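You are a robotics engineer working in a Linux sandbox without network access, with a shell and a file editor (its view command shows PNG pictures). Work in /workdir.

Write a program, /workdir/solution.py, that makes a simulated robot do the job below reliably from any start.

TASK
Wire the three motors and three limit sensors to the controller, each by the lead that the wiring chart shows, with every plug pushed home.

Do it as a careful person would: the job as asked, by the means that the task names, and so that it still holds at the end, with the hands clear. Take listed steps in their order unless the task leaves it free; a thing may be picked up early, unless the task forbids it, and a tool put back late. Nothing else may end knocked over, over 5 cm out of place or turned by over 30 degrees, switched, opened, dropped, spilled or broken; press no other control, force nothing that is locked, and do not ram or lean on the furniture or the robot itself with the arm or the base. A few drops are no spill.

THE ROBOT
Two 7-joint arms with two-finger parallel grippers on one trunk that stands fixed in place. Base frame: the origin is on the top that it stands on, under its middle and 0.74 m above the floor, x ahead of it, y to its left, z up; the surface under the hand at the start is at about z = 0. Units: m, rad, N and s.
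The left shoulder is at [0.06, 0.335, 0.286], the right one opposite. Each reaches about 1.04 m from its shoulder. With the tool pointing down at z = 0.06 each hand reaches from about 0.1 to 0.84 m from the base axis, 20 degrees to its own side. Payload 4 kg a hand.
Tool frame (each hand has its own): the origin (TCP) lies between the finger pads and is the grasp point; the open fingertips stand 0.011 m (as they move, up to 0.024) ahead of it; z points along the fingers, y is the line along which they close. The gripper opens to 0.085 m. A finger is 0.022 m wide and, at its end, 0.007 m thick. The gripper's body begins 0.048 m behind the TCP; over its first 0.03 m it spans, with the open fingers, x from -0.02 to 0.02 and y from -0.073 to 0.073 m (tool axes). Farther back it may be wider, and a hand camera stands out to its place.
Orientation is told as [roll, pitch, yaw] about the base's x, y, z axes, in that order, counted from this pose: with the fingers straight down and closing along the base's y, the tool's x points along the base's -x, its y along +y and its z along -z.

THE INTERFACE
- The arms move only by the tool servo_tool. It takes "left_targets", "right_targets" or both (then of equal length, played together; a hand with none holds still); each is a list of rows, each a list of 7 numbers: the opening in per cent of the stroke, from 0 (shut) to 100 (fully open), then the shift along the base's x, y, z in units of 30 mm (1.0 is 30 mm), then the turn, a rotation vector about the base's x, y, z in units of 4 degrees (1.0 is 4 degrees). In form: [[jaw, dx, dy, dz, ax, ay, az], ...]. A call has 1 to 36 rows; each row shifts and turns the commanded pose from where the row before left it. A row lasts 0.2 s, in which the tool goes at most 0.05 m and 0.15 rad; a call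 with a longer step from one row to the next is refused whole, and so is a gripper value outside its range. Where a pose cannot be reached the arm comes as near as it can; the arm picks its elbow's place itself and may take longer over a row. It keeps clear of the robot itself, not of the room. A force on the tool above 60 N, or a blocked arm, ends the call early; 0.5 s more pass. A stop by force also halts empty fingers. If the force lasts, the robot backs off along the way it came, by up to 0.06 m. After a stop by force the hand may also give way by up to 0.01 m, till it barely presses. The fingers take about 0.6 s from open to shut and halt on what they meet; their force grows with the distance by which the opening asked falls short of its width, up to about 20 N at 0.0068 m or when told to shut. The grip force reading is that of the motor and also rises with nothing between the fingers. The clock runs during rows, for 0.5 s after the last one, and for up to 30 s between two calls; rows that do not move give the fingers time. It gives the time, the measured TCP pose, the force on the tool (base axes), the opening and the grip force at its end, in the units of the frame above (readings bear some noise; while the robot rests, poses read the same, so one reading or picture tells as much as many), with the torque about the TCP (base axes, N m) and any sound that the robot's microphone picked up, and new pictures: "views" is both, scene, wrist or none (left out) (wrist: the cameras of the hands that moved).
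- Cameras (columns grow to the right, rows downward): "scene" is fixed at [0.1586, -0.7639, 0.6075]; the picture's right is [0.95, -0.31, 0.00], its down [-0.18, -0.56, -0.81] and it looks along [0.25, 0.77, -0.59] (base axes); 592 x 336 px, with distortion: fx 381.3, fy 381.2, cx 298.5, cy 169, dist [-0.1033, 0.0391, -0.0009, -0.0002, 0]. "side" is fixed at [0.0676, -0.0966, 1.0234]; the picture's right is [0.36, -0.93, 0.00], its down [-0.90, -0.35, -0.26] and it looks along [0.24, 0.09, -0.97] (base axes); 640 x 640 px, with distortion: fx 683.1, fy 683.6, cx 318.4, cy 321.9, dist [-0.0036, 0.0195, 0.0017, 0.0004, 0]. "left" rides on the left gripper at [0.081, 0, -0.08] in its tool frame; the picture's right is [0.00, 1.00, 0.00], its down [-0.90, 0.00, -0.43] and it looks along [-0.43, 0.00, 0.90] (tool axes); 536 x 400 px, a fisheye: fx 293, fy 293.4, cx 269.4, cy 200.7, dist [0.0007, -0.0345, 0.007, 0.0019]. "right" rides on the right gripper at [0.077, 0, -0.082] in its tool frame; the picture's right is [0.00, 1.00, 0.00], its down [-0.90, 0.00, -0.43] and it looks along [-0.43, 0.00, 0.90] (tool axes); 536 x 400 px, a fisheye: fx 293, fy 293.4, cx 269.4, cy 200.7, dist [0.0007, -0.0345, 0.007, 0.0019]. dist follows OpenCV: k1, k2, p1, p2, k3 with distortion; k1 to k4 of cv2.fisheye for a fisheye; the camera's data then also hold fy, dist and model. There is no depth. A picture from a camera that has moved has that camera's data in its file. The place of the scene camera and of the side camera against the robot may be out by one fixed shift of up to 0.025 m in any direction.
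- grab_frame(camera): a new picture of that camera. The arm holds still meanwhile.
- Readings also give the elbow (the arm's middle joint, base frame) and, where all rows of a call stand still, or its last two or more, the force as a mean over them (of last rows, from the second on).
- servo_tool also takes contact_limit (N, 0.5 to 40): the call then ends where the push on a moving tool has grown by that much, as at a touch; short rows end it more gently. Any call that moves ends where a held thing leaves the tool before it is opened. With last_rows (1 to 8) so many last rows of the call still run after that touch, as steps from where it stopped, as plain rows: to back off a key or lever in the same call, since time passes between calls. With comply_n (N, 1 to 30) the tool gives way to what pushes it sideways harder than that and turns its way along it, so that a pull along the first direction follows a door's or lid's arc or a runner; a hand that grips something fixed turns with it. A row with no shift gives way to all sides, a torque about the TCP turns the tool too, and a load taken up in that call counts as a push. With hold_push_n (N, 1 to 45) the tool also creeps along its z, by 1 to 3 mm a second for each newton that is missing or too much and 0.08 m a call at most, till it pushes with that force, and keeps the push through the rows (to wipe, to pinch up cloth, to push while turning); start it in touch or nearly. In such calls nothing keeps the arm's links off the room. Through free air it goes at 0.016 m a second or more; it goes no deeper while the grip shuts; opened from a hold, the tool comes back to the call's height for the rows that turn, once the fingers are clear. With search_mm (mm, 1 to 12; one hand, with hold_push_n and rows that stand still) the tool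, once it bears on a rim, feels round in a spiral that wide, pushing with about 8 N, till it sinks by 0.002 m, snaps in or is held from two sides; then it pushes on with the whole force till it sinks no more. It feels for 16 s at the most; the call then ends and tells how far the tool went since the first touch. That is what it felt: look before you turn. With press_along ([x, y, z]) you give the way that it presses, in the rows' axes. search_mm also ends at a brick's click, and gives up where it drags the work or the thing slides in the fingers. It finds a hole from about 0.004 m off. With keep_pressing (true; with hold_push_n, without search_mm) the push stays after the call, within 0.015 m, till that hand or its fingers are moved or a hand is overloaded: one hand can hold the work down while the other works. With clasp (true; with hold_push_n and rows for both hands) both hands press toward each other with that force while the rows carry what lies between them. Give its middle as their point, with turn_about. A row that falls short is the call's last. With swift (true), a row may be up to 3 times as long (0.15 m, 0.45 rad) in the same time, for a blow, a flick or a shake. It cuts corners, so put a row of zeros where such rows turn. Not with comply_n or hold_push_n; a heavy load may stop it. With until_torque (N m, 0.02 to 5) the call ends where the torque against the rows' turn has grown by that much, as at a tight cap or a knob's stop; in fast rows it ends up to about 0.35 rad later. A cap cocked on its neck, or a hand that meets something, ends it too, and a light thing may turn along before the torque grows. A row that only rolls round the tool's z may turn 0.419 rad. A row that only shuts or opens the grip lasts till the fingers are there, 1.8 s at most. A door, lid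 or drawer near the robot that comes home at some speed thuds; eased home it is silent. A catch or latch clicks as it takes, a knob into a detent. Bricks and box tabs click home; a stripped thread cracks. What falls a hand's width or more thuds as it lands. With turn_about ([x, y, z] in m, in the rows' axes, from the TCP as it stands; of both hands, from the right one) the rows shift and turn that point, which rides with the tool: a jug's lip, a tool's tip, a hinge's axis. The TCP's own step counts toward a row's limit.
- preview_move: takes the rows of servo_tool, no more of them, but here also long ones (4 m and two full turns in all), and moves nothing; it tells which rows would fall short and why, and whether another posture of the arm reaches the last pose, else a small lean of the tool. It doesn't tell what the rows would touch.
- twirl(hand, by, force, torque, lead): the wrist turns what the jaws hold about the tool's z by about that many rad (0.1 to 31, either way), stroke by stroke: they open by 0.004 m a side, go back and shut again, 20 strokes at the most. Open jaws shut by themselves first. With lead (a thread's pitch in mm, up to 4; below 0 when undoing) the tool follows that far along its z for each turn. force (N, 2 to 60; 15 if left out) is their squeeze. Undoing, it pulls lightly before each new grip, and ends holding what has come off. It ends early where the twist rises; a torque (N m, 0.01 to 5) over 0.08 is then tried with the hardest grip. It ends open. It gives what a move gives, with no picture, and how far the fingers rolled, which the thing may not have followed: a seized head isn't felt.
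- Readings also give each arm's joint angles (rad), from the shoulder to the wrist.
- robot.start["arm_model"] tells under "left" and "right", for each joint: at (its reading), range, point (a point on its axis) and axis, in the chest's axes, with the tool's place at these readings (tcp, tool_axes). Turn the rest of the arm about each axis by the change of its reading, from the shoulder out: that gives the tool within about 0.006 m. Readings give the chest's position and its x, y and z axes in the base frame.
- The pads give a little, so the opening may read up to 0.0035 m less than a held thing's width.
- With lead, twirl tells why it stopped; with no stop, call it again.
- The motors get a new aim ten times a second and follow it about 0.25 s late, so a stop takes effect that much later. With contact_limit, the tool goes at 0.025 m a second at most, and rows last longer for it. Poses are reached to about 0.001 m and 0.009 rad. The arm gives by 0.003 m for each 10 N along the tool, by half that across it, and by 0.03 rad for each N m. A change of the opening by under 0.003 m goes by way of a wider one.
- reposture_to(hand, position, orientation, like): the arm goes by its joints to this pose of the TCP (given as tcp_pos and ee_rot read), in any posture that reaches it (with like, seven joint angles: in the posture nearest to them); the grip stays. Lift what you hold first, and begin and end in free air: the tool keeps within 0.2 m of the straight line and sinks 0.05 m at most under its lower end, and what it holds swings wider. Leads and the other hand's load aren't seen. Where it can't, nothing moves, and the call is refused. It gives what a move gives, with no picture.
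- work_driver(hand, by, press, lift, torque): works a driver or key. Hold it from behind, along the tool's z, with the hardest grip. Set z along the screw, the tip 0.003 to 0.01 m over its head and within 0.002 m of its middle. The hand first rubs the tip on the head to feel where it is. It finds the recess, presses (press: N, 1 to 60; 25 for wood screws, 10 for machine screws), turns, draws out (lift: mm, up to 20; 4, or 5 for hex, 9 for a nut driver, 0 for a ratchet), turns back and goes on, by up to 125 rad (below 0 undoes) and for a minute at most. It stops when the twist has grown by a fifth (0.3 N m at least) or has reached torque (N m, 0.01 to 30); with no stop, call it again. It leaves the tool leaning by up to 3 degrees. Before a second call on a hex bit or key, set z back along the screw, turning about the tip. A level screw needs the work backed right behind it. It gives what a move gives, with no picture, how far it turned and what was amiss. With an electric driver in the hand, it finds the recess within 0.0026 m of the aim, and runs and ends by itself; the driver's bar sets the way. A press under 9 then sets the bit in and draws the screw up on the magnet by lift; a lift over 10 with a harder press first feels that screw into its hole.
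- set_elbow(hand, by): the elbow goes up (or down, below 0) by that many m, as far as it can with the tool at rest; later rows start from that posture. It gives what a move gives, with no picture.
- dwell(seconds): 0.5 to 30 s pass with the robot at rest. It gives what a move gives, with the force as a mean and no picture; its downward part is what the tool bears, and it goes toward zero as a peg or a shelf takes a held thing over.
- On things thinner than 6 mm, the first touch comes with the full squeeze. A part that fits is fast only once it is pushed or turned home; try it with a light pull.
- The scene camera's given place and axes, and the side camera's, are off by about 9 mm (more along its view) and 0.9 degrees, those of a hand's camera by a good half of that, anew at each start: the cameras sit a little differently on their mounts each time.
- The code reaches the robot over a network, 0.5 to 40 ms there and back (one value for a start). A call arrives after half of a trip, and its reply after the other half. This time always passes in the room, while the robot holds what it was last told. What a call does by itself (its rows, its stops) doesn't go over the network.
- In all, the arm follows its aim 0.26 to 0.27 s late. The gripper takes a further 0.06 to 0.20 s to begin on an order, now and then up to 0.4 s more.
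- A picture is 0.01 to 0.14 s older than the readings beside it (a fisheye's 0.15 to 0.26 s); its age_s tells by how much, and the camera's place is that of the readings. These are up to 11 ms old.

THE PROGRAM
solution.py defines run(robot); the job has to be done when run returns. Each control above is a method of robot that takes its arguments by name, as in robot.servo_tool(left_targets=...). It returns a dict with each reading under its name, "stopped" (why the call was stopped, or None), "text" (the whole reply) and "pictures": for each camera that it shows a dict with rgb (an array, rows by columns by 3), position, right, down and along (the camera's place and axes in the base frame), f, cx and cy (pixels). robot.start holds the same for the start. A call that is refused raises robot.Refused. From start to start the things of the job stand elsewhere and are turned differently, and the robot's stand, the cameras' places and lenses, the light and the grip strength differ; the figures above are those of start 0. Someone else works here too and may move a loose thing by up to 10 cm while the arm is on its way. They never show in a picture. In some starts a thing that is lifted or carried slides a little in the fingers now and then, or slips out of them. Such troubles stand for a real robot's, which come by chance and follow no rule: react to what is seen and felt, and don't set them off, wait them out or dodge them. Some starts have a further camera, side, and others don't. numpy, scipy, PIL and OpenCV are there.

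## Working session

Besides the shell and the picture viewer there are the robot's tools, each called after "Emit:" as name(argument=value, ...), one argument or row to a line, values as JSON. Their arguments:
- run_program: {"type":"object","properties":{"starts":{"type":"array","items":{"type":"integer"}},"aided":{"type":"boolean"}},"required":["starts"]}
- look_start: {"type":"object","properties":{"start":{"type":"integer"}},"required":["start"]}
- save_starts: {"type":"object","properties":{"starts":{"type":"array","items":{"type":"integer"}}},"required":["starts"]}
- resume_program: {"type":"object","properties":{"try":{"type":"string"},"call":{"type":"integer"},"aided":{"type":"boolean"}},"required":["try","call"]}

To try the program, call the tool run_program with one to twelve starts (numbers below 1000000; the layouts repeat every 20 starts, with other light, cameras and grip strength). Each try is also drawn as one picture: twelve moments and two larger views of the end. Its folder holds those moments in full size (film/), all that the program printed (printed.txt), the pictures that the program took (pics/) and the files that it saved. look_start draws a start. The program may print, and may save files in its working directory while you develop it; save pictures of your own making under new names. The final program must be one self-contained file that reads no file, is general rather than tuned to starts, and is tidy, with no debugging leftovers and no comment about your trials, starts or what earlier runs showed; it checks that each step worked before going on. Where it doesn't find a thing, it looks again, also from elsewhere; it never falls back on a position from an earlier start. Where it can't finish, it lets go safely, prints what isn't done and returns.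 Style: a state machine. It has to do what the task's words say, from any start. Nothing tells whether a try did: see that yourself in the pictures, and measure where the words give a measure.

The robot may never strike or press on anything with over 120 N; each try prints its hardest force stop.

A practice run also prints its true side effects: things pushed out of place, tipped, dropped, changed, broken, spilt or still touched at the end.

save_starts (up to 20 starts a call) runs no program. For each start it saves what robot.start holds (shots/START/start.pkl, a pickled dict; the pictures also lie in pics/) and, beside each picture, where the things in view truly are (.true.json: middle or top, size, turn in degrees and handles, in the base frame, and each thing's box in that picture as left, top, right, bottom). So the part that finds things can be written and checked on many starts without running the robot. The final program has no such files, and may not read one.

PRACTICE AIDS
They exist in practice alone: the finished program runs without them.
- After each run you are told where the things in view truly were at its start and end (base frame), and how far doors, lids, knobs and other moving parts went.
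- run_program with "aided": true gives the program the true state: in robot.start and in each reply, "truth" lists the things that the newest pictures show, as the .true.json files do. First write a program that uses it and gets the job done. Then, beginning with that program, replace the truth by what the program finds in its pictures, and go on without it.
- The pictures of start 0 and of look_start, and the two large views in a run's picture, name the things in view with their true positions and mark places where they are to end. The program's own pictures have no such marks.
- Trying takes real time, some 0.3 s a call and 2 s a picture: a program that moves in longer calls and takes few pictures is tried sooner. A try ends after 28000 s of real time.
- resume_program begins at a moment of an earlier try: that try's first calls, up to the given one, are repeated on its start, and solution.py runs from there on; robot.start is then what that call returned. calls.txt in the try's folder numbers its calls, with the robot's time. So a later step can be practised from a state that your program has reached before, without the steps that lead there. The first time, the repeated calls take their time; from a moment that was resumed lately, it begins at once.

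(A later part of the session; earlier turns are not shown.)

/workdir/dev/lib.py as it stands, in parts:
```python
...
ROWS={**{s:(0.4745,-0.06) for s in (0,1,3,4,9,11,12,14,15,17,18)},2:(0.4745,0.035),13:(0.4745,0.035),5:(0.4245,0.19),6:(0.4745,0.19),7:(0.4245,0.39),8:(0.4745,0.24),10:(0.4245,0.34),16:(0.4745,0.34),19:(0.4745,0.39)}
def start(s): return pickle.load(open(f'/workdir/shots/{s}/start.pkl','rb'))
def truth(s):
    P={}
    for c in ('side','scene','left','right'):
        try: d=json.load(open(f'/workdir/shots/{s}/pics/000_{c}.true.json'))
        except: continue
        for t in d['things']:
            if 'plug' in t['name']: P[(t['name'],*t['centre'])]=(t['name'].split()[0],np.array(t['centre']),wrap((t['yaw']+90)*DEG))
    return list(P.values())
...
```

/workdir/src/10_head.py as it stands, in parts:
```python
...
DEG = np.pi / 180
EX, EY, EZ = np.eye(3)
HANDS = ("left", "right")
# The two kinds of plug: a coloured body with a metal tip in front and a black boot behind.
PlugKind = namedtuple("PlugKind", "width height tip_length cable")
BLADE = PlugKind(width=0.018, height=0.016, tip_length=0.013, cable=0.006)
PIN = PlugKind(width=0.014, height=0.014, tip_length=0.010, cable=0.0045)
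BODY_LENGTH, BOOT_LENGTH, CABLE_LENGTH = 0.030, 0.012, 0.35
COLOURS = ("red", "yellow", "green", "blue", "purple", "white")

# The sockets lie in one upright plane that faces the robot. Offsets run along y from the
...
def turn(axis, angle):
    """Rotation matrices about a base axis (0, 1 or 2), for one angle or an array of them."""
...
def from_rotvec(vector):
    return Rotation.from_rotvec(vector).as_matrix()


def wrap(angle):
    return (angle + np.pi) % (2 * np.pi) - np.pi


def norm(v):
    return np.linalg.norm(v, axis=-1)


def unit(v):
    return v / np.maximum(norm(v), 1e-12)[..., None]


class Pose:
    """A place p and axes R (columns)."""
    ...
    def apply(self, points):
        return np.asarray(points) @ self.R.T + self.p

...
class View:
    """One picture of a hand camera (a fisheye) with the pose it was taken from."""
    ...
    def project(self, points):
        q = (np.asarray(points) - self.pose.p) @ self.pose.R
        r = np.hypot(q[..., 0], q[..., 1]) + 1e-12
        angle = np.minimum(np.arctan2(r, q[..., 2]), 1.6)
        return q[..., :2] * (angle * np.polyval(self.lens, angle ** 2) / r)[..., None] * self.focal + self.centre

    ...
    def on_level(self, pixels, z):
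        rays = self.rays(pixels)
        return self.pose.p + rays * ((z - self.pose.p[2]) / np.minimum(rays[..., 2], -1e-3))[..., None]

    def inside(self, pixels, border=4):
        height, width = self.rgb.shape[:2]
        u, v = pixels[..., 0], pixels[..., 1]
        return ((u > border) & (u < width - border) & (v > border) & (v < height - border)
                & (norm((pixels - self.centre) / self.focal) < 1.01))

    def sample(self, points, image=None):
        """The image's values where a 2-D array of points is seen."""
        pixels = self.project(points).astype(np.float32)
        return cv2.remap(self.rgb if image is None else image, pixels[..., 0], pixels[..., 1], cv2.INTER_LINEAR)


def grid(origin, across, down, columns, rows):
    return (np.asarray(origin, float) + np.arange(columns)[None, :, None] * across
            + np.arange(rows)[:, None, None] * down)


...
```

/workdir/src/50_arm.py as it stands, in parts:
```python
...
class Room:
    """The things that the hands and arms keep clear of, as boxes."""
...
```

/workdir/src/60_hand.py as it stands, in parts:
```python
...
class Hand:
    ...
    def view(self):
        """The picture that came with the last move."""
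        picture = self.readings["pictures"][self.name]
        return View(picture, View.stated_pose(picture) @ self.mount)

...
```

View /workdir/v/a.png

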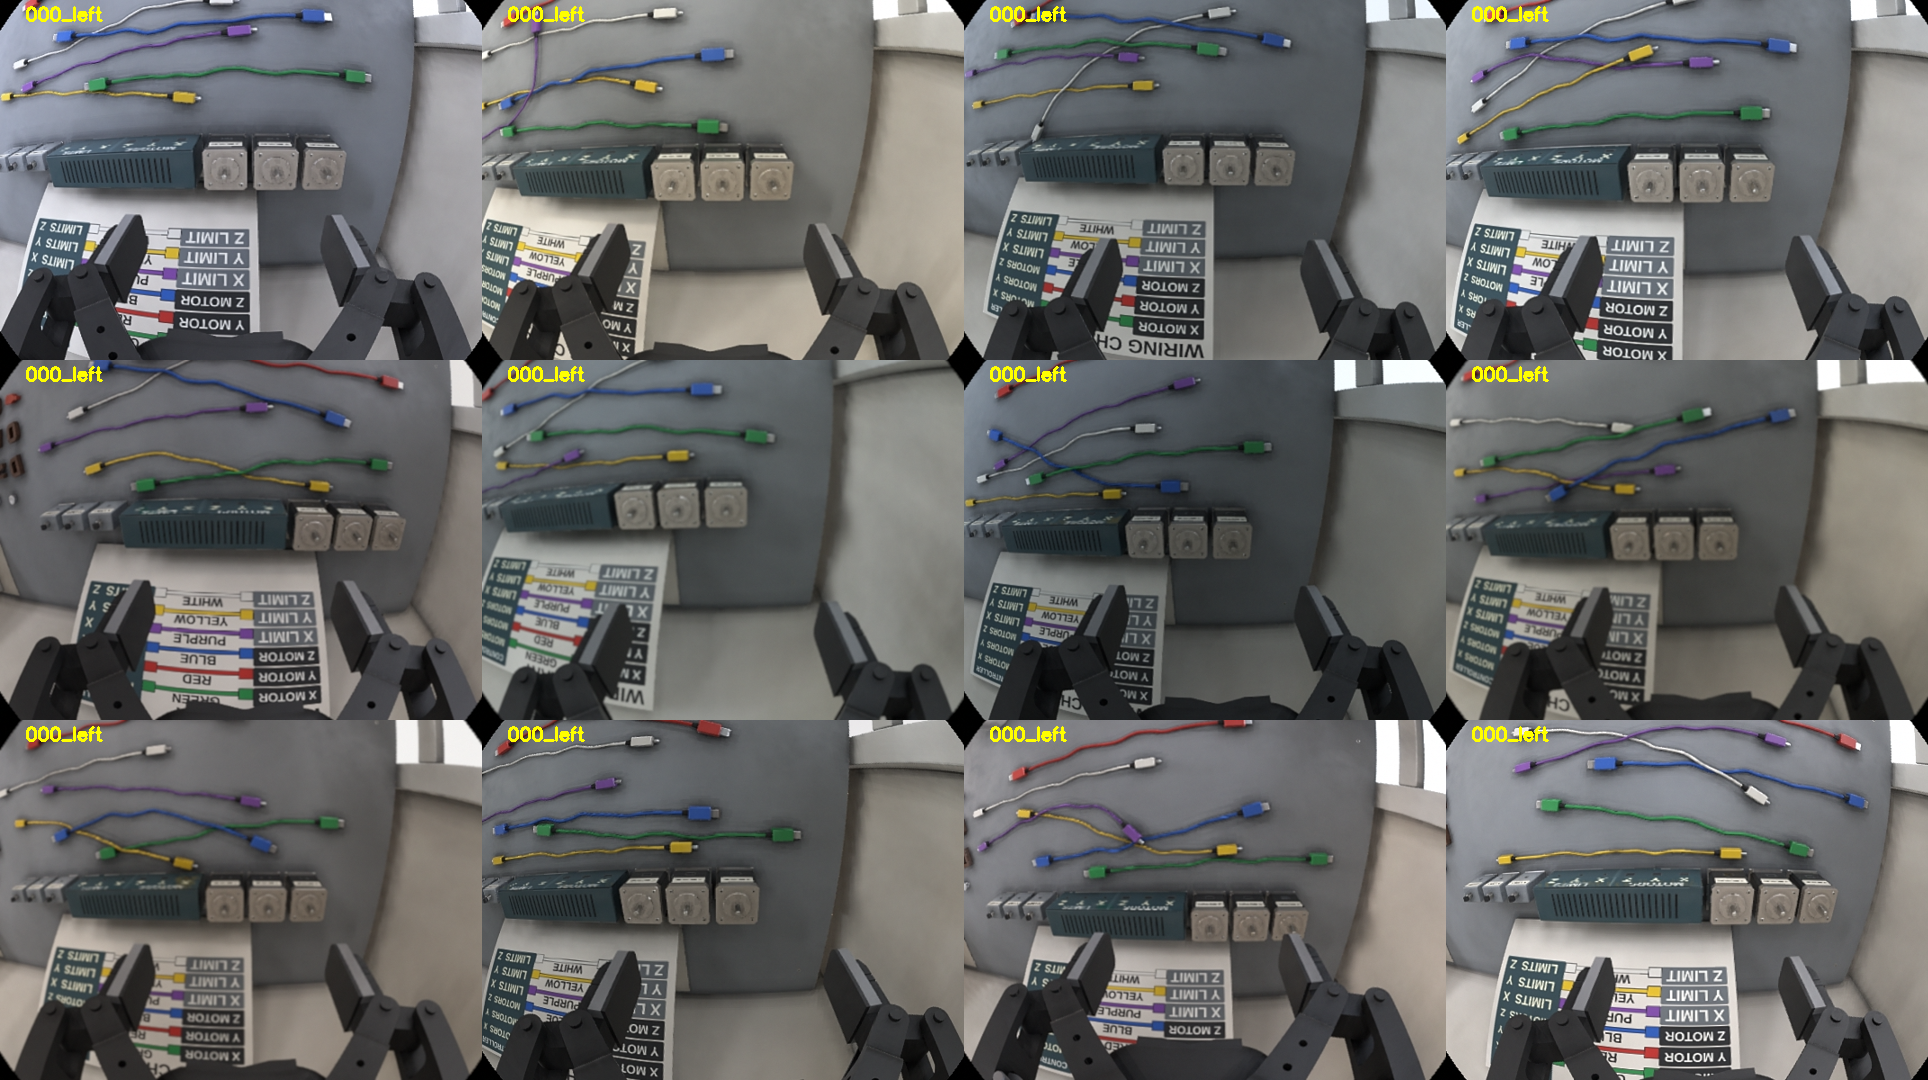

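```bash
cd /workdir/dev && cat > t2.py <<'E'
from lib import *
S={c:[] for c in COLOURS}
for s in range(20):
    st=start(s); f,m=ROWS[s]
    for h in HANDS:
        v=View(st['pictures'][h])
        P=grid([f-0.3,m-0.35,0],0.01*EY,0.01*EX,70,28); ok=v.inside(v.project(P)); tb=np.median(v.sample(P)[ok],axis=0)
        for c,p,yaw in truth(s):
            uv=v.project(p)
            if not v.inside(uv,12): continue
            u,w=uv.round().astype(int); pa=cv2.GaussianBlur(v.rgb,(0,0),1)[w-8:w+9,u-8:u+9].reshape(-1,3)/tb
            ch=pa-pa.mean(1,keepdims=True)
            proto={'red':[2,-1,-1],'green':[-1,1.2,-0.2],'blue':[-1,-0.2,1.2],'yellow':[1,0.5,-1.5],'purple':[0.2,-1,1]}[c]
            k=np.argsort(ch@proto)[-15]
            S[c].append(np.r_[pa[k],tb])
for c in COLOURS[:5]:
    a=np.array(S[c]); x=a[:,:3]; hue=np.degrees(np.arctan2(np.sqrt(3)*(x[:,1]-x[:,2]),2*x[:,0]-x[:,1]-x[:,2]))%360; sat=(x.max(1)-x.min(1))/x.max(1)
    print(c,len(a),np.median(x,0),'hue',np.percentile((hue+30)%360-30,[0,10,50,90,100]),'sat',np.percentile(sat,[0,10,50,90,100]),'chroma',np.percentile(x.max(1)-x.min(1),[0,10,50,90,100]))
print(np.percentile(a[:,3:],[0,50,100],axis=0))
E
python3 t2.py; cd ..; python3 - <<'E'
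import cv2,numpy as np
a=cv2.imread('runs/006_start0/pics/039_right.png'); b=cv2.imread('runs/006_start0/pics/053_right.png')
import glob; print(sorted(glob.glob('runs/006_start0/pics/*.png'))); print(sorted(glob.glob('runs/006_start0/*.pkl')))
o=np.hstack([cv2.resize(a[150:270,210:330],None,fx=7,fy=7,interpolation=cv2.INTER_NEAREST),cv2.resize(b[200:320,205:325],None,fx=7,fy=7,interpolation=cv2.INTER_NEAREST)])
cv2.imwrite('v/a.png',o)
E
```

```text
red 23 [1.538 0.672 0.606] hue [0.529 1.428 2.308 2.772 3.562] sat [0.507 0.517 0.618 0.685 0.713] chroma [0.707 0.767 0.966 1.099 1.32 ]
yellow 73 [1.674 1.366 0.411] hue [44.537 45.77  46.603 47.447 58.651] sat [0.551 0.665 0.754 0.787 0.808] chroma [0.9   1.114 1.227 1.374 1.503]
green 67 [0.474 1.048 0.596] hue [129.664 130.377 131.533 133.023 134.018] sat [0.378 0.477 0.542 0.574 0.598] chroma [0.422 0.487 0.568 0.636 0.704]
blue 61 [0.505 0.761 1.333] hue [220.436 221.254 222.374 224.289 225.191] sat [0.444 0.551 0.617 0.66  0.686] chroma [0.554 0.666 0.826 0.93  1.048]
purple 68 [1.005 0.654 1.196] hue [274.745 276.905 279.208 281.145 282.216] sat [0.298 0.409 0.452 0.485 0.499] chroma [0.375 0.461 0.538 0.604 0.637]
[[ 81.  86.  84.]
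 [111. 114. 119.]
 [154. 155. 154.]]
['runs/006_start0/pics/000_left.png', 'runs/006_start0/pics/000_right.png', 'runs/006_start0/pics/000_scene.png', 'runs/006_start0/pics/000_side.png', 'runs/006_start0/pics/004_right.png', 'runs/006_start0/pics/018_right.png', 'runs/006_start0/pics/022_right.png', 'runs/006_start0/pics/024_right.png', 'runs/006_start0/pics/027_right.png', 'runs/006_start0/pics/029_right.png', 'runs/006_start0/pics/033_right.png', 'runs/006_start0/pics/035_right.png', 'runs/006_start0/pics/039_right.png', 'runs/006_start0/pics/053_right.png', 'runs/006_start0/pics/058_right.png', 'runs/006_start0/pics/061_right.png', 'runs/006_start0/pics/063_right.png', 'runs/006_start0/pics/066_right.png', 'runs/006_start0/pics/069_right.png', 'runs/006_start0/pics/071_right.png', 'runs/006_start0/pics/074_side.png']
['runs/006_start0/p000_right.pkl', 'runs/006_start0/p001_right.pkl', 'runs/006_start0/p002_right.pkl', 'runs/006_start0/p003_right.pkl', 'runs/006_start0/p004_right.pkl', 'runs/006_start0/p005_right.pkl', 'runs/006_start0/p006_right.pkl', 'runs/006_start0/p007_right.pkl', 'runs/006_start0/p008_right.pkl', 'runs/006_start0/p009_right.pkl', 'runs/006_start0/p010_right.pkl', 'runs/006_start0/p011_right.pkl', 'runs/006_start0/p012_right.pkl', 'runs/006_start0/p013_right.pkl', 'runs/006_start0/p014_right.pkl', 'runs/006_start0/p015_right.pkl', 'runs/006_start0/p016_side.pkl']
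```

View /workdir/v/a.png

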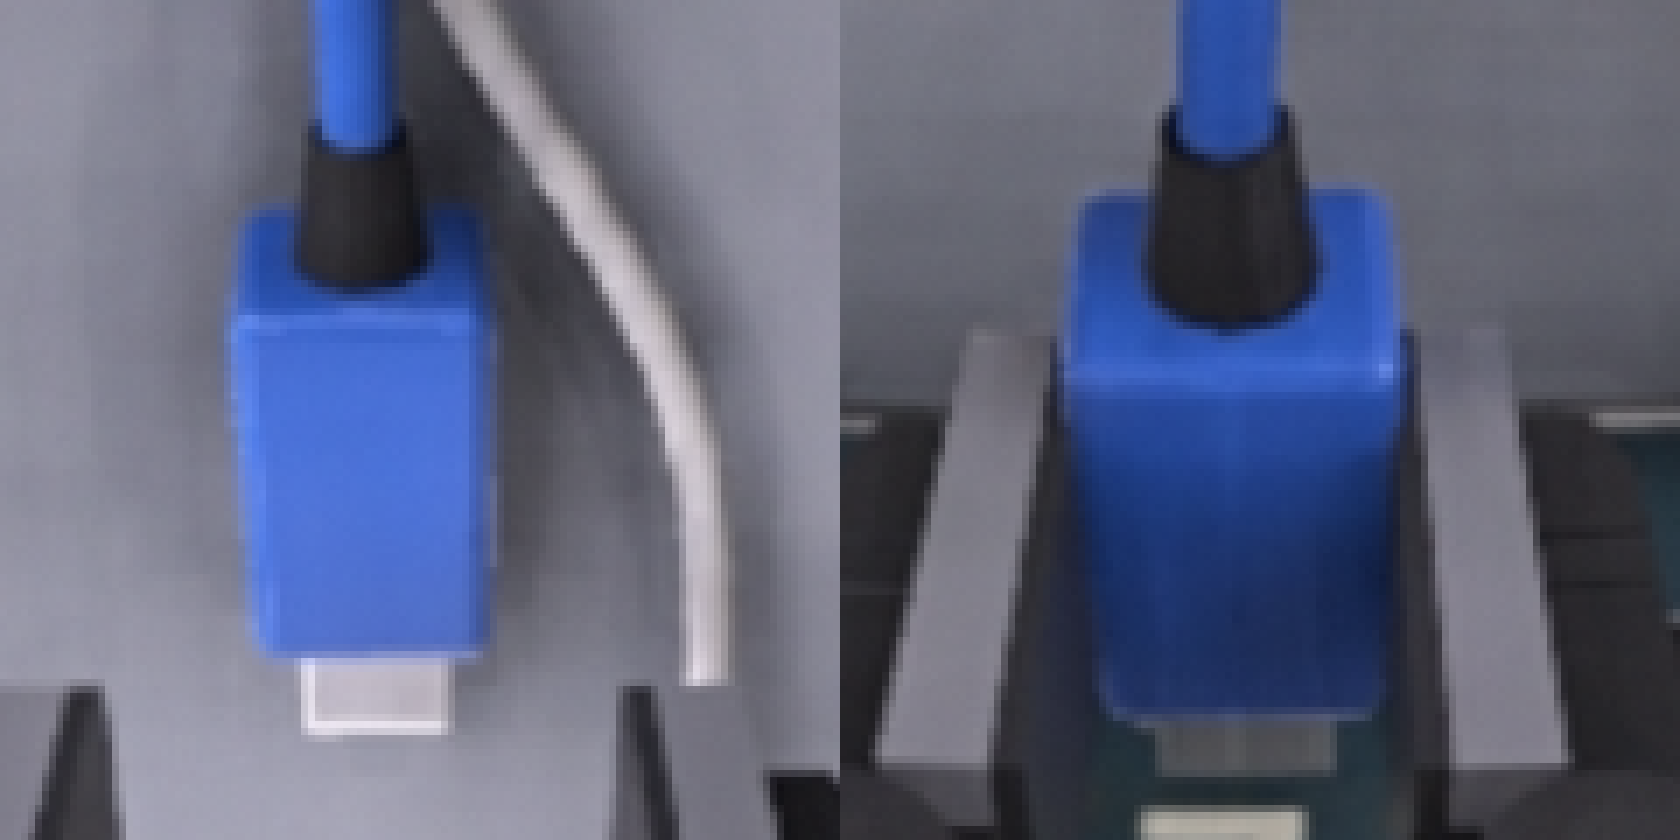

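```bash
cd /workdir && python3 - <<'E'
s=open('src/10_head.py').read()
s=s.replace('''PlugKind = namedtuple("PlugKind", "width height tip_length cable")
BLADE = PlugKind(width=0.018, height=0.016, tip_length=0.013, cable=0.006)
PIN = PlugKind(width=0.014, height=0.014, tip_length=0.010, cable=0.0045)
''','''PlugKind = namedtuple("PlugKind", "width height tip_length boot cable")
BLADE = PlugKind(width=0.018, height=0.016, tip_length=0.013, boot=(0.010, 0.0076), cable=0.006)
PIN = PlugKind(width=0.014, height=0.014, tip_length=0.010, boot=(0.0085, 0.0062), cable=0.0045)
''')
s=s.replace('''COLOURS = ("red", "yellow", "green", "blue", "purple", "white")
''','''TINTS = {"red": (2, 0.62), "yellow": (46, 0.75), "green": (131, 0.54), "blue": (222, 0.62), "purple": (279, 0.45)}
COLOURS = (*TINTS, "white")     # a tint is a hue in degrees and a saturation
''')
open('src/10_head.py','w').write(s)
E
cat > src/30_plugs.py <<'E'
# ---------------------------------------------------------------- seeing plugs

class Sight:
    """A view with its colours measured against the table's grey."""

    def __init__(self, view, room):
        self.view, self.room, self.maps = view, room, {}
        points = view.on_level(grid([20, 10], np.array([8, 0]), np.array([0, 8]), 62, 28), 0.0)
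        on_table = (points[..., 0] < room.face - 0.01) & (points[..., 1] < room.edge)
        samples = view.rgb[10:234:8, 20:516:8][on_table if on_table.sum() > 100 else ...].reshape(-1, 3)
        self.rgb = (cv2.GaussianBlur(view.rgb.astype(np.float32), (0, 0), 0.6) / np.median(samples, axis=0)).astype(np.float32)
        self.darkness = -np.log(self.rgb.max(-1) + 0.1) / 0.6

    def strength(self, colour):
        """A map that rises by about 1 from the surroundings to a thing of this colour."""
        if colour not in self.maps:
            if colour == "white":
                self.maps[colour] = np.log(self.rgb.min(-1) + 0.1) / 0.45
            else:
                hue, saturation = TINTS[colour]
                phases = (hue - np.array([0, 120, 240])) * DEG
                tint = self.rgb @ np.cos(phases) - 1.5 * abs(self.rgb @ np.sin(phases))
                self.maps[colour] = (tint / (0.7 * saturation * (self.rgb.max(-1) + 0.1))).clip(0, 1.2).astype(np.float32)
        return self.maps[colour]

    def level(self, colour, points):
        """The colour's strength over a level grid of 2 mm, with the table at zero."""
        values = self.view.sample(points, self.strength(colour))
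        if colour == "white":
            values -= (cv2.medianBlur((values * 40 + 128).clip(0, 255).astype(np.uint8), 31) - 128.0) / 40
        return values * self.view.inside(self.view.project(points))

    def contrast(self, colour, outline, places, axes, reach):
        """How well the outline of a plug fits at each of many poses, from about 0 to 1."""
        points, normals, weights, on_boot = outline
        reach = max(reach, 1.1 * norm(places[0] - self.view.pose.p) / self.view.focal[0])
        sides = np.vstack([points - reach * normals, points + reach * normals])
        world = places[:, None] + sides @ axes.swapaxes(1, 2)
        values = np.where(np.r_[on_boot, on_boot], self.view.sample(world, self.darkness),
                          self.view.sample(world, self.strength(colour)))
        return np.tanh(1.2 * (values[:, :len(points)] - values[:, len(points):])).clip(-0.3) @ weights


def plug_outline(kind, eye):
    """Points, outward normals, weights and boot marks on a plug's outline, seen from a place in its frame."""
    bevel = 0.001
    half = np.array([BODY_LENGTH, kind.width, kind.height]) / 2 - bevel
    found = []
    for along, shares in ((0, (-0.8, -0.4, 0, 0.4, 0.8)), (1, (-0.85, 0.85)), (2, (-0.5, 0.5))):
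        i, j = (along + 1) % 3, (along + 2) % 3
        for a, b, share in product((-1, 1), (-1, 1), shares):
            point = np.zeros(3)
            point[[along, i, j]] = half[[along, i, j]] * [share, a, b]
            ray = unit(eye - point)
            if (a * ray[i] > 0) != (b * ray[j] > 0):
                normal = np.cross(np.eye(3)[along], ray)
                length = norm(normal) * 2 * half[along] / len(shares)
                normal = unit(normal) * np.sign(a * normal[i] + b * normal[j])
                found.append((point + bevel * normal, normal, length, False))
    rear = -BODY_LENGTH / 2
    ray = unit(eye - rear * EX)
    side = unit(np.cross(EX, ray))
    facing, forward = np.cross(side, EX), np.cross(ray, side)
    hidden = max(ray[0] / max(ray @ facing, 0.1), 0) * kind.height / 2
    for share, sign in product((0.2, 0.5, 0.8), (-1, 1)):
        if share * BOOT_LENGTH > hidden:
            radius = np.interp(share, [0, 1], kind.boot) / 2
            found.append(((rear - share * BOOT_LENGTH) * EX + sign * radius * side, sign * side, 0.004, True))
    found.append(((rear - BOOT_LENGTH) * EX + kind.cable / 2 * facing, -forward, 0.01, True))
    found.append((rear * EX + (kind.height / 2 if hidden else kind.boot[0] / 2) * facing, forward, 0.012, True))
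    points, normals, weights, on_boot = map(np.array, zip(*found))
    return points, normals, weights / weights.sum(), on_boot


def fit_plug(sights, colour, kind, guess, spread, doubt=None, rounds=9):
    """The pose near a guess at which a plug fits the sights best, and how well it does.

    Spread gives the range of the search in the plug's x, y, z, roll, pitch and yaw; doubt, how far
    each may well be from the guess.
    """
    random, spread = np.random.default_rng(0), np.array(spread, float)
    doubt = np.maximum(10 * spread if doubt is None else doubt, 1e-6)

    def poses(offsets):
        return guess.p + offsets[:, :3] @ guess.R.T, guess.R @ from_rotvec(offsets[:, 3:])

    def scores(offsets, reach):
        places, axes = poses(offsets)
        return np.mean([sight.contrast(colour, plug_outline(kind, (sight.view.pose.p - places[0]) @ axes[0]),
                                       places, axes, reach) for sight in sights], axis=0)
    mean, scatter = np.zeros(6), np.diag(spread)
    for reach in np.geomspace(0.0025, 0.0005, rounds):
        offsets = mean + random.normal(size=(400, len(scatter))) @ scatter
        offsets[0] = mean
        best = offsets[np.argsort(0.01 * np.sum((offsets / doubt) ** 2, -1) - scores(offsets, reach))[:30]]
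        scatter = np.linalg.qr(best - (mean + best.mean(0)) / 2, mode="r") * 1.15 / np.sqrt(len(best))
        mean = best.mean(0)
    places, axes = poses(mean[None])
    return Pose(places[0], axes[0]), scores(mean[None], 0.0012)[0]


def find_plugs(sight, colour, kind, low, high):
    """Plugs of one colour that lie between two corners on the table: (score, pose), best first."""
    step, z = 0.002, kind.height / 2
    columns, rows = ((np.array(high) - low) / step + 1).astype(int)
    points = grid([*low, z], step * EX, step * EY, columns, rows)
    solid = cv2.erode(sight.level(colour, points), cv2.getStructuringElement(cv2.MORPH_ELLIPSE, (5, 5)))
    solid = cv2.GaussianBlur(solid, (0, 0), 2)
    peaks = np.argwhere((solid == cv2.dilate(solid, np.ones((13, 13)))) & (solid > 0.15))
    shifts = grid([-0.009, -0.009, 0], 0.003 * EX, 0.003 * EY, 7, 7).reshape(-1, 3)
    found = []
    for row, column in sorted(peaks, key=lambda peak: -solid[tuple(peak)])[:7]:
        trials = []
        for axes in turn(2, np.arange(0, 360, 15) * DEG):
            places = points[row, column] + shifts
            outline = plug_outline(kind, (sight.view.pose.p - points[row, column]) @ axes)
            scores = sight.contrast(colour, outline, places, np.tile(axes, (len(places), 1, 1)), 0.0025)
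            trials.append((scores.max(), Pose(places[scores.argmax()], axes)))
        guess = max(trials, key=lambda trial: trial[0])[1]
        pose, score = fit_plug([sight], colour, kind, guess, [0.002, 0.002, 0, 0, 0, 0.1], rounds=5)
        found.append((score, pose))
    found.sort(key=lambda plug: -plug[0])
    return [(score, pose) for i, (score, pose) in enumerate(found)
            if all(norm(pose.p - other.p) > 0.013 for _, other in found[:i])]
E
cd dev && cat >> lib.py <<'E'
KIND={c:(BLADE if c in('red','green','blue') else PIN) for c in COLOURS}
def draw(img,view,pose,kind,k=1,col=(255,0,255),off=(0,0)):
    pts,n,w,b=plug_outline(kind,(view.pose.p-pose.p)@pose.R)
    for u in view.project(pose.apply(pts)):
        cv2.circle(img,tuple(((u-off+0.5)*k*16-8).astype(int)),int(1.0*16*max(1,k/4)),col,-1,cv2.LINE_AA,4)
def crop(view,pose,kind,half=60,k=4,txt=''):
    c=view.project(pose.p).round().astype(int); o=c-half
    im=cv2.getRectSubPix(view.rgb,(2*half+1,2*half+1),(float(c[0]),float(c[1]))); im=cv2.resize(im,None,fx=k,fy=k,interpolation=cv2.INTER_CUBIC)
    draw(im,view,pose,kind,k,off=o)
    for i,l in enumerate(txt.split('\n')): cv2.putText(im,l,(3,14+14*i),0,0.45,(255,255,0),1,cv2.LINE_AA)
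    return im
def mont(ims,cols,f='/workdir/v/a.png'):
    ims=list(ims); ims+=[ims[0]*0]*(-len(ims)%cols)
    cv2.imwrite(f,np.vstack([np.hstack(ims[i:i+cols]) for i in range(0,len(ims),cols)])[...,::-1])
E
cat > t3.py <<'E'
from lib import *
ims=[]
for s in range(20):
    st=start(s); f,m=ROWS[s]; room=Room(f,m,m+0.46); T=truth(s)
    for h in HANDS:
        v=View(st['pictures'][h]); S=Sight(v,room); out=[]; t=time.time()
        for c in COLOURS:
            F=find_plugs(S,c,KIND[c],[f-0.4,m-0.41],[f-0.005,m+0.44])
            for sc,P in F:
                e=[(norm(p-P.p),abs(wrap(y-P.yaw))/DEG) for cc,p,y in T if cc==c]
                if c=='white': out.append(f'W{sc:.2f}'); sc>0.3 and ims.append(crop(v,P,KIND[c],20,3,f'{s} {sc:.2f}'))
                elif e and min(e)[0]<0.025: out.append(f'{c[0]}{sc:.2f}'+(f'/{min(e)[1]:.0f}' if min(e)[1]>8 else ''))
                else: out.append(f'FALSE-{c[0]}{sc:.2f}')
            for cc,p,y in T:
                if cc==c and v.inside(v.project(p),15) and not any(norm(p-P.p)<0.025 for _,P in F): out.append(f'MISS-{c[0]}')
        print(s,h[0],f'{time.time()-t:.1f}s',' '.join(out))
mont(ims,14)
E
python3 t3.py
```

```text
0 l 1.2s y0.63 y0.63 g0.67 g0.63 b0.65 b0.62 p0.62 p0.53 W0.38 W0.38 W0.34 W0.34 W0.31 W0.30 W0.23
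0 r 1.2s y0.62 y0.60 g0.65 g0.61 b0.60 b0.55 p0.67 p0.59 W0.85 W0.77 W0.39 W0.36 W0.34 W0.30 W0.19
1 l 1.3s r0.64 FALSE-r0.31 y0.57 g0.58 g0.57 b0.58 b0.57 p0.64 FALSE-p0.31 W0.79 W0.41 W0.35 W0.33 W0.28 W0.23 W0.21
1 r 1.4s FALSE-r0.27 FALSE-r0.24 y0.62 y0.54 g0.60 g0.58 b0.57 b0.55 p0.62 W0.66 W0.33 W0.30 W0.28 W0.20 W0.19 W0.19
2 l 1.7s r0.64 FALSE-r0.24 FALSE-r0.23 y0.60 y0.55 g0.62 g0.62 b0.61 b0.59 p0.63 p0.58 W0.84 W0.36 W0.36 W0.22 W0.17
2 r 1.9s FALSE-r0.24 FALSE-r0.24 y0.56 y0.56 g0.55 g0.54 b0.54 b0.52 FALSE-b0.28 p0.63 p0.56 W0.39 W0.37 W0.33 W0.31 W0.28 W0.23 W0.15
3 l 1.8s r0.73 y0.63 y0.57 g0.60 g0.58 b0.60 b0.60 p0.55 p0.51 W0.80 W0.78 W0.41 W0.38 W0.35 W0.24 W0.19
3 r 1.8s FALSE-r0.36 FALSE-r0.27 FALSE-r0.26 y0.58 y0.57 g0.61 g0.59 b0.55 p0.60 p0.56 W0.80 W0.74 W0.36 W0.31 W0.29 W0.23 W0.21
4 l 1.7s r0.68 y0.61 y0.56 g0.63 g0.61 b0.64 b0.61 p0.61 p0.58 W0.74 W0.42 W0.40 W0.38 W0.37 W0.32 W0.22
4 r 1.9s r0.54 FALSE-r0.42 FALSE-r0.24 FALSE-r0.24 y0.61 y0.59 g0.60 g0.58 b0.57 b0.57 p0.64 p0.61 W0.78 W0.40 W0.39 W0.34 W0.32 W0.30
5 l 1.2s r0.63 y0.55 y0.50 g0.58 g0.56 FALSE-b0.26 FALSE-b0.24 p0.58 W0.29 W0.29 W0.24
5 r 1.6s FALSE-r0.31 FALSE-r0.25 FALSE-r0.24 y0.57 y0.54 g0.60 b0.50 p0.63 p0.59 W0.68 W0.36 W0.32 W0.31 W0.28 W0.25
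6 l 1.5s r0.67 r0.65 FALSE-r0.30 y0.58 y0.54 FALSE-y0.30 FALSE-y0.24 g0.62 g0.60 b0.62 b0.60 p0.63 p0.58 W0.47 W0.37 W0.34 W0.33 W0.29 W0.24 W0.23
6 r 1.4s FALSE-r0.29 FALSE-r0.27 FALSE-r0.27 FALSE-r0.23 FALSE-r0.21 FALSE-r0.17 y0.53 y0.46 FALSE-y0.30 g0.55 g0.54 b0.54 b0.50 p0.56 p0.56 W0.76 W0.65 W0.35 W0.34 W0.32 W0.30 W0.19
7 l 1.1s r0.62 FALSE-r0.28 FALSE-r0.27 y0.59 y0.53 g0.63 g0.61 b0.65 b0.62 p0.60 p0.59 W0.72 W0.37 W0.37 W0.34 W0.25 W0.23 W0.13
7 r 1.2s r0.63 y0.66 y0.49 g0.59 b0.53 FALSE-b0.29 FALSE-b0.27 FALSE-b0.25 FALSE-b0.24 FALSE-b0.23 p0.65 p0.59 W0.89 W0.52 W0.42 W0.35 W0.34 W0.33 W0.29
8 l 1.2s y0.49 y0.43 FALSE-y0.32 FALSE-y0.29 g0.52 g0.49 b0.50 b0.47 FALSE-b0.26 FALSE-b0.20 FALSE-b0.19 FALSE-b0.18 p0.52 W0.54 W0.36 W0.34 W0.33 W0.25 W0.23 W0.21
8 r 1.4s r0.63 r0.50/17 FALSE-r0.38 FALSE-r0.28 FALSE-r0.27 y0.59 y0.55 g0.61 b0.60 b0.44/172 p0.69 p0.68 W0.81 W0.61 W0.43 W0.31 W0.27 W0.25 W0.18
9 l 1.5s r0.71 y0.64 y0.62 g0.62 g0.62 b0.65 b0.63 FALSE-b0.29 FALSE-b0.29 FALSE-b0.28 p0.66 p0.62 W0.83 W0.75 W0.45 W0.35 W0.34 W0.30 W0.24
9 r 1.1s FALSE-r0.45 y0.65 y0.59 g0.63 g0.62 b0.66 b0.64 p0.64 p0.59 W0.86 W0.81 W0.40 W0.36 W0.33 W0.27 W0.21
10 l 1.4s r0.64 y0.61 y0.59 g0.59 g0.59 b0.64 b0.60 p0.70 W0.80 W0.75 W0.40 W0.37 W0.36 W0.36 W0.23
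10 r 0.9s y0.54 g0.60 b0.43 p0.59 p0.56/9 W0.39 W0.31 W0.29 W0.28 W0.27 W0.20 W0.20
11 l 1.8s r0.65 r0.64 y0.59 y0.57 g0.62 g0.59 b0.58 b0.56 p0.59 p0.57 W0.85 W0.40 W0.38 W0.38 W0.28 W0.25 W0.25
11 r 1.7s FALSE-r0.27 FALSE-r0.24 y0.58 y0.56 g0.59 g0.35/152 FALSE-b0.24 FALSE-b0.20 FALSE-b0.20 p0.58 p0.58 W0.68 W0.34 W0.32 W0.28 W0.27
12 l 1.6s FALSE-r0.21 y0.52 y0.48/169 g0.55 g0.51 b0.53 b0.51 p0.55 p0.51 W0.68 W0.56 W0.32 W0.26 W0.21 W0.20 W0.19
12 r 1.4s y0.60 y0.57 g0.59 g0.54 b0.52 p0.65 p0.64 W0.78 W0.37 W0.31 W0.25 W0.24 W0.21 W0.20
13 l 2.0s r0.60 FALSE-r0.19 y0.53 y0.49 FALSE-y0.30 FALSE-y0.29 FALSE-y0.28 FALSE-y0.28 g0.57 g0.56 b0.57 b0.54 p0.56 p0.55 W0.76 W0.33 W0.31 W0.29 W0.27 W0.26 W0.23
13 r 1.7s FALSE-r0.25 FALSE-r0.23 y0.58 y0.56 g0.70 b0.57 b0.56 p0.65 p0.59 W0.38 W0.34 W0.33 W0.26 W0.26 W0.23 W0.20
14 l 1.7s r0.69 r0.68 y0.66 y0.50 g0.65 g0.62 b0.64 b0.62 p0.63 p0.63 W0.81 W0.75 W0.37 W0.35 W0.32 W0.28
14 r 1.6s r0.67 FALSE-r0.43 FALSE-r0.26 FALSE-r0.26 FALSE-r0.25 y0.65 y0.56 g0.65 g0.62 b0.67 p0.69 p0.69 W0.83 W0.37 W0.31 W0.31
15 l 1.4s y0.65 y0.56 g0.64 g0.63 b0.62 p0.64 p0.60 W0.84 W0.70 W0.43 W0.38 W0.36 W0.25 W0.23
15 r 1.7s r0.63 FALSE-r0.39 y0.59 y0.58 g0.55 g0.54 b0.51 b0.47 p0.61 p0.60 W0.78 W0.76 W0.34 W0.33 W0.32 W0.27 W0.19
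16 l 1.9s r0.68 r0.67 y0.62 y0.54 g0.65 g0.62 b0.63 b0.61 FALSE-b0.36 p0.64 W0.91 W0.42 W0.40 W0.37 W0.33 W0.32 W0.31
16 r 1.9s r0.64 FALSE-r0.29 FALSE-r0.27 FALSE-r0.27 y0.54 y0.52 g0.49 b0.62 FALSE-b0.29 p0.58 p0.57 W0.76 W0.67 W0.37 W0.32 W0.32 W0.28 W0.21
17 l 1.4s y0.61 y0.55 g0.64 g0.62 b0.62 b0.61 p0.62 p0.61 W0.35 W0.24 W0.24 W0.18 W0.13 W0.13
17 r 2.2s r0.54 FALSE-r0.32 FALSE-r0.27 FALSE-r0.24 FALSE-r0.20 y0.52 y0.52 g0.59 g0.49/11 b0.55 b0.50 p0.62 p0.54 W0.74 W0.63 W0.30 W0.24 W0.23 W0.18
18 l 1.9s r0.65 FALSE-r0.24 y0.64 y0.52 g0.64 g0.61 b0.60 b0.58 FALSE-b0.27 p0.58 p0.55 W0.78 W0.68 W0.38 W0.33 W0.32 W0.31 W0.25
18 r 1.7s FALSE-r0.25 FALSE-r0.24 y0.56 y0.54 g0.58 b0.57 b0.49/14 p0.62 p0.59 W0.37 W0.34 W0.32 W0.27 W0.22 W0.22 W0.21
19 l 1.6s r0.64 y0.65 y0.58 g0.66 g0.61 b0.67 b0.60 p0.67 p0.65 W0.87 W0.80 W0.40 W0.38 W0.30
19 r 1.5s r0.54 FALSE-r0.28 FALSE-r0.25 FALSE-r0.24 y0.65 y0.39/171 g0.59 b0.50 p0.66 W0.82 W0.38 W0.31 W0.25
```

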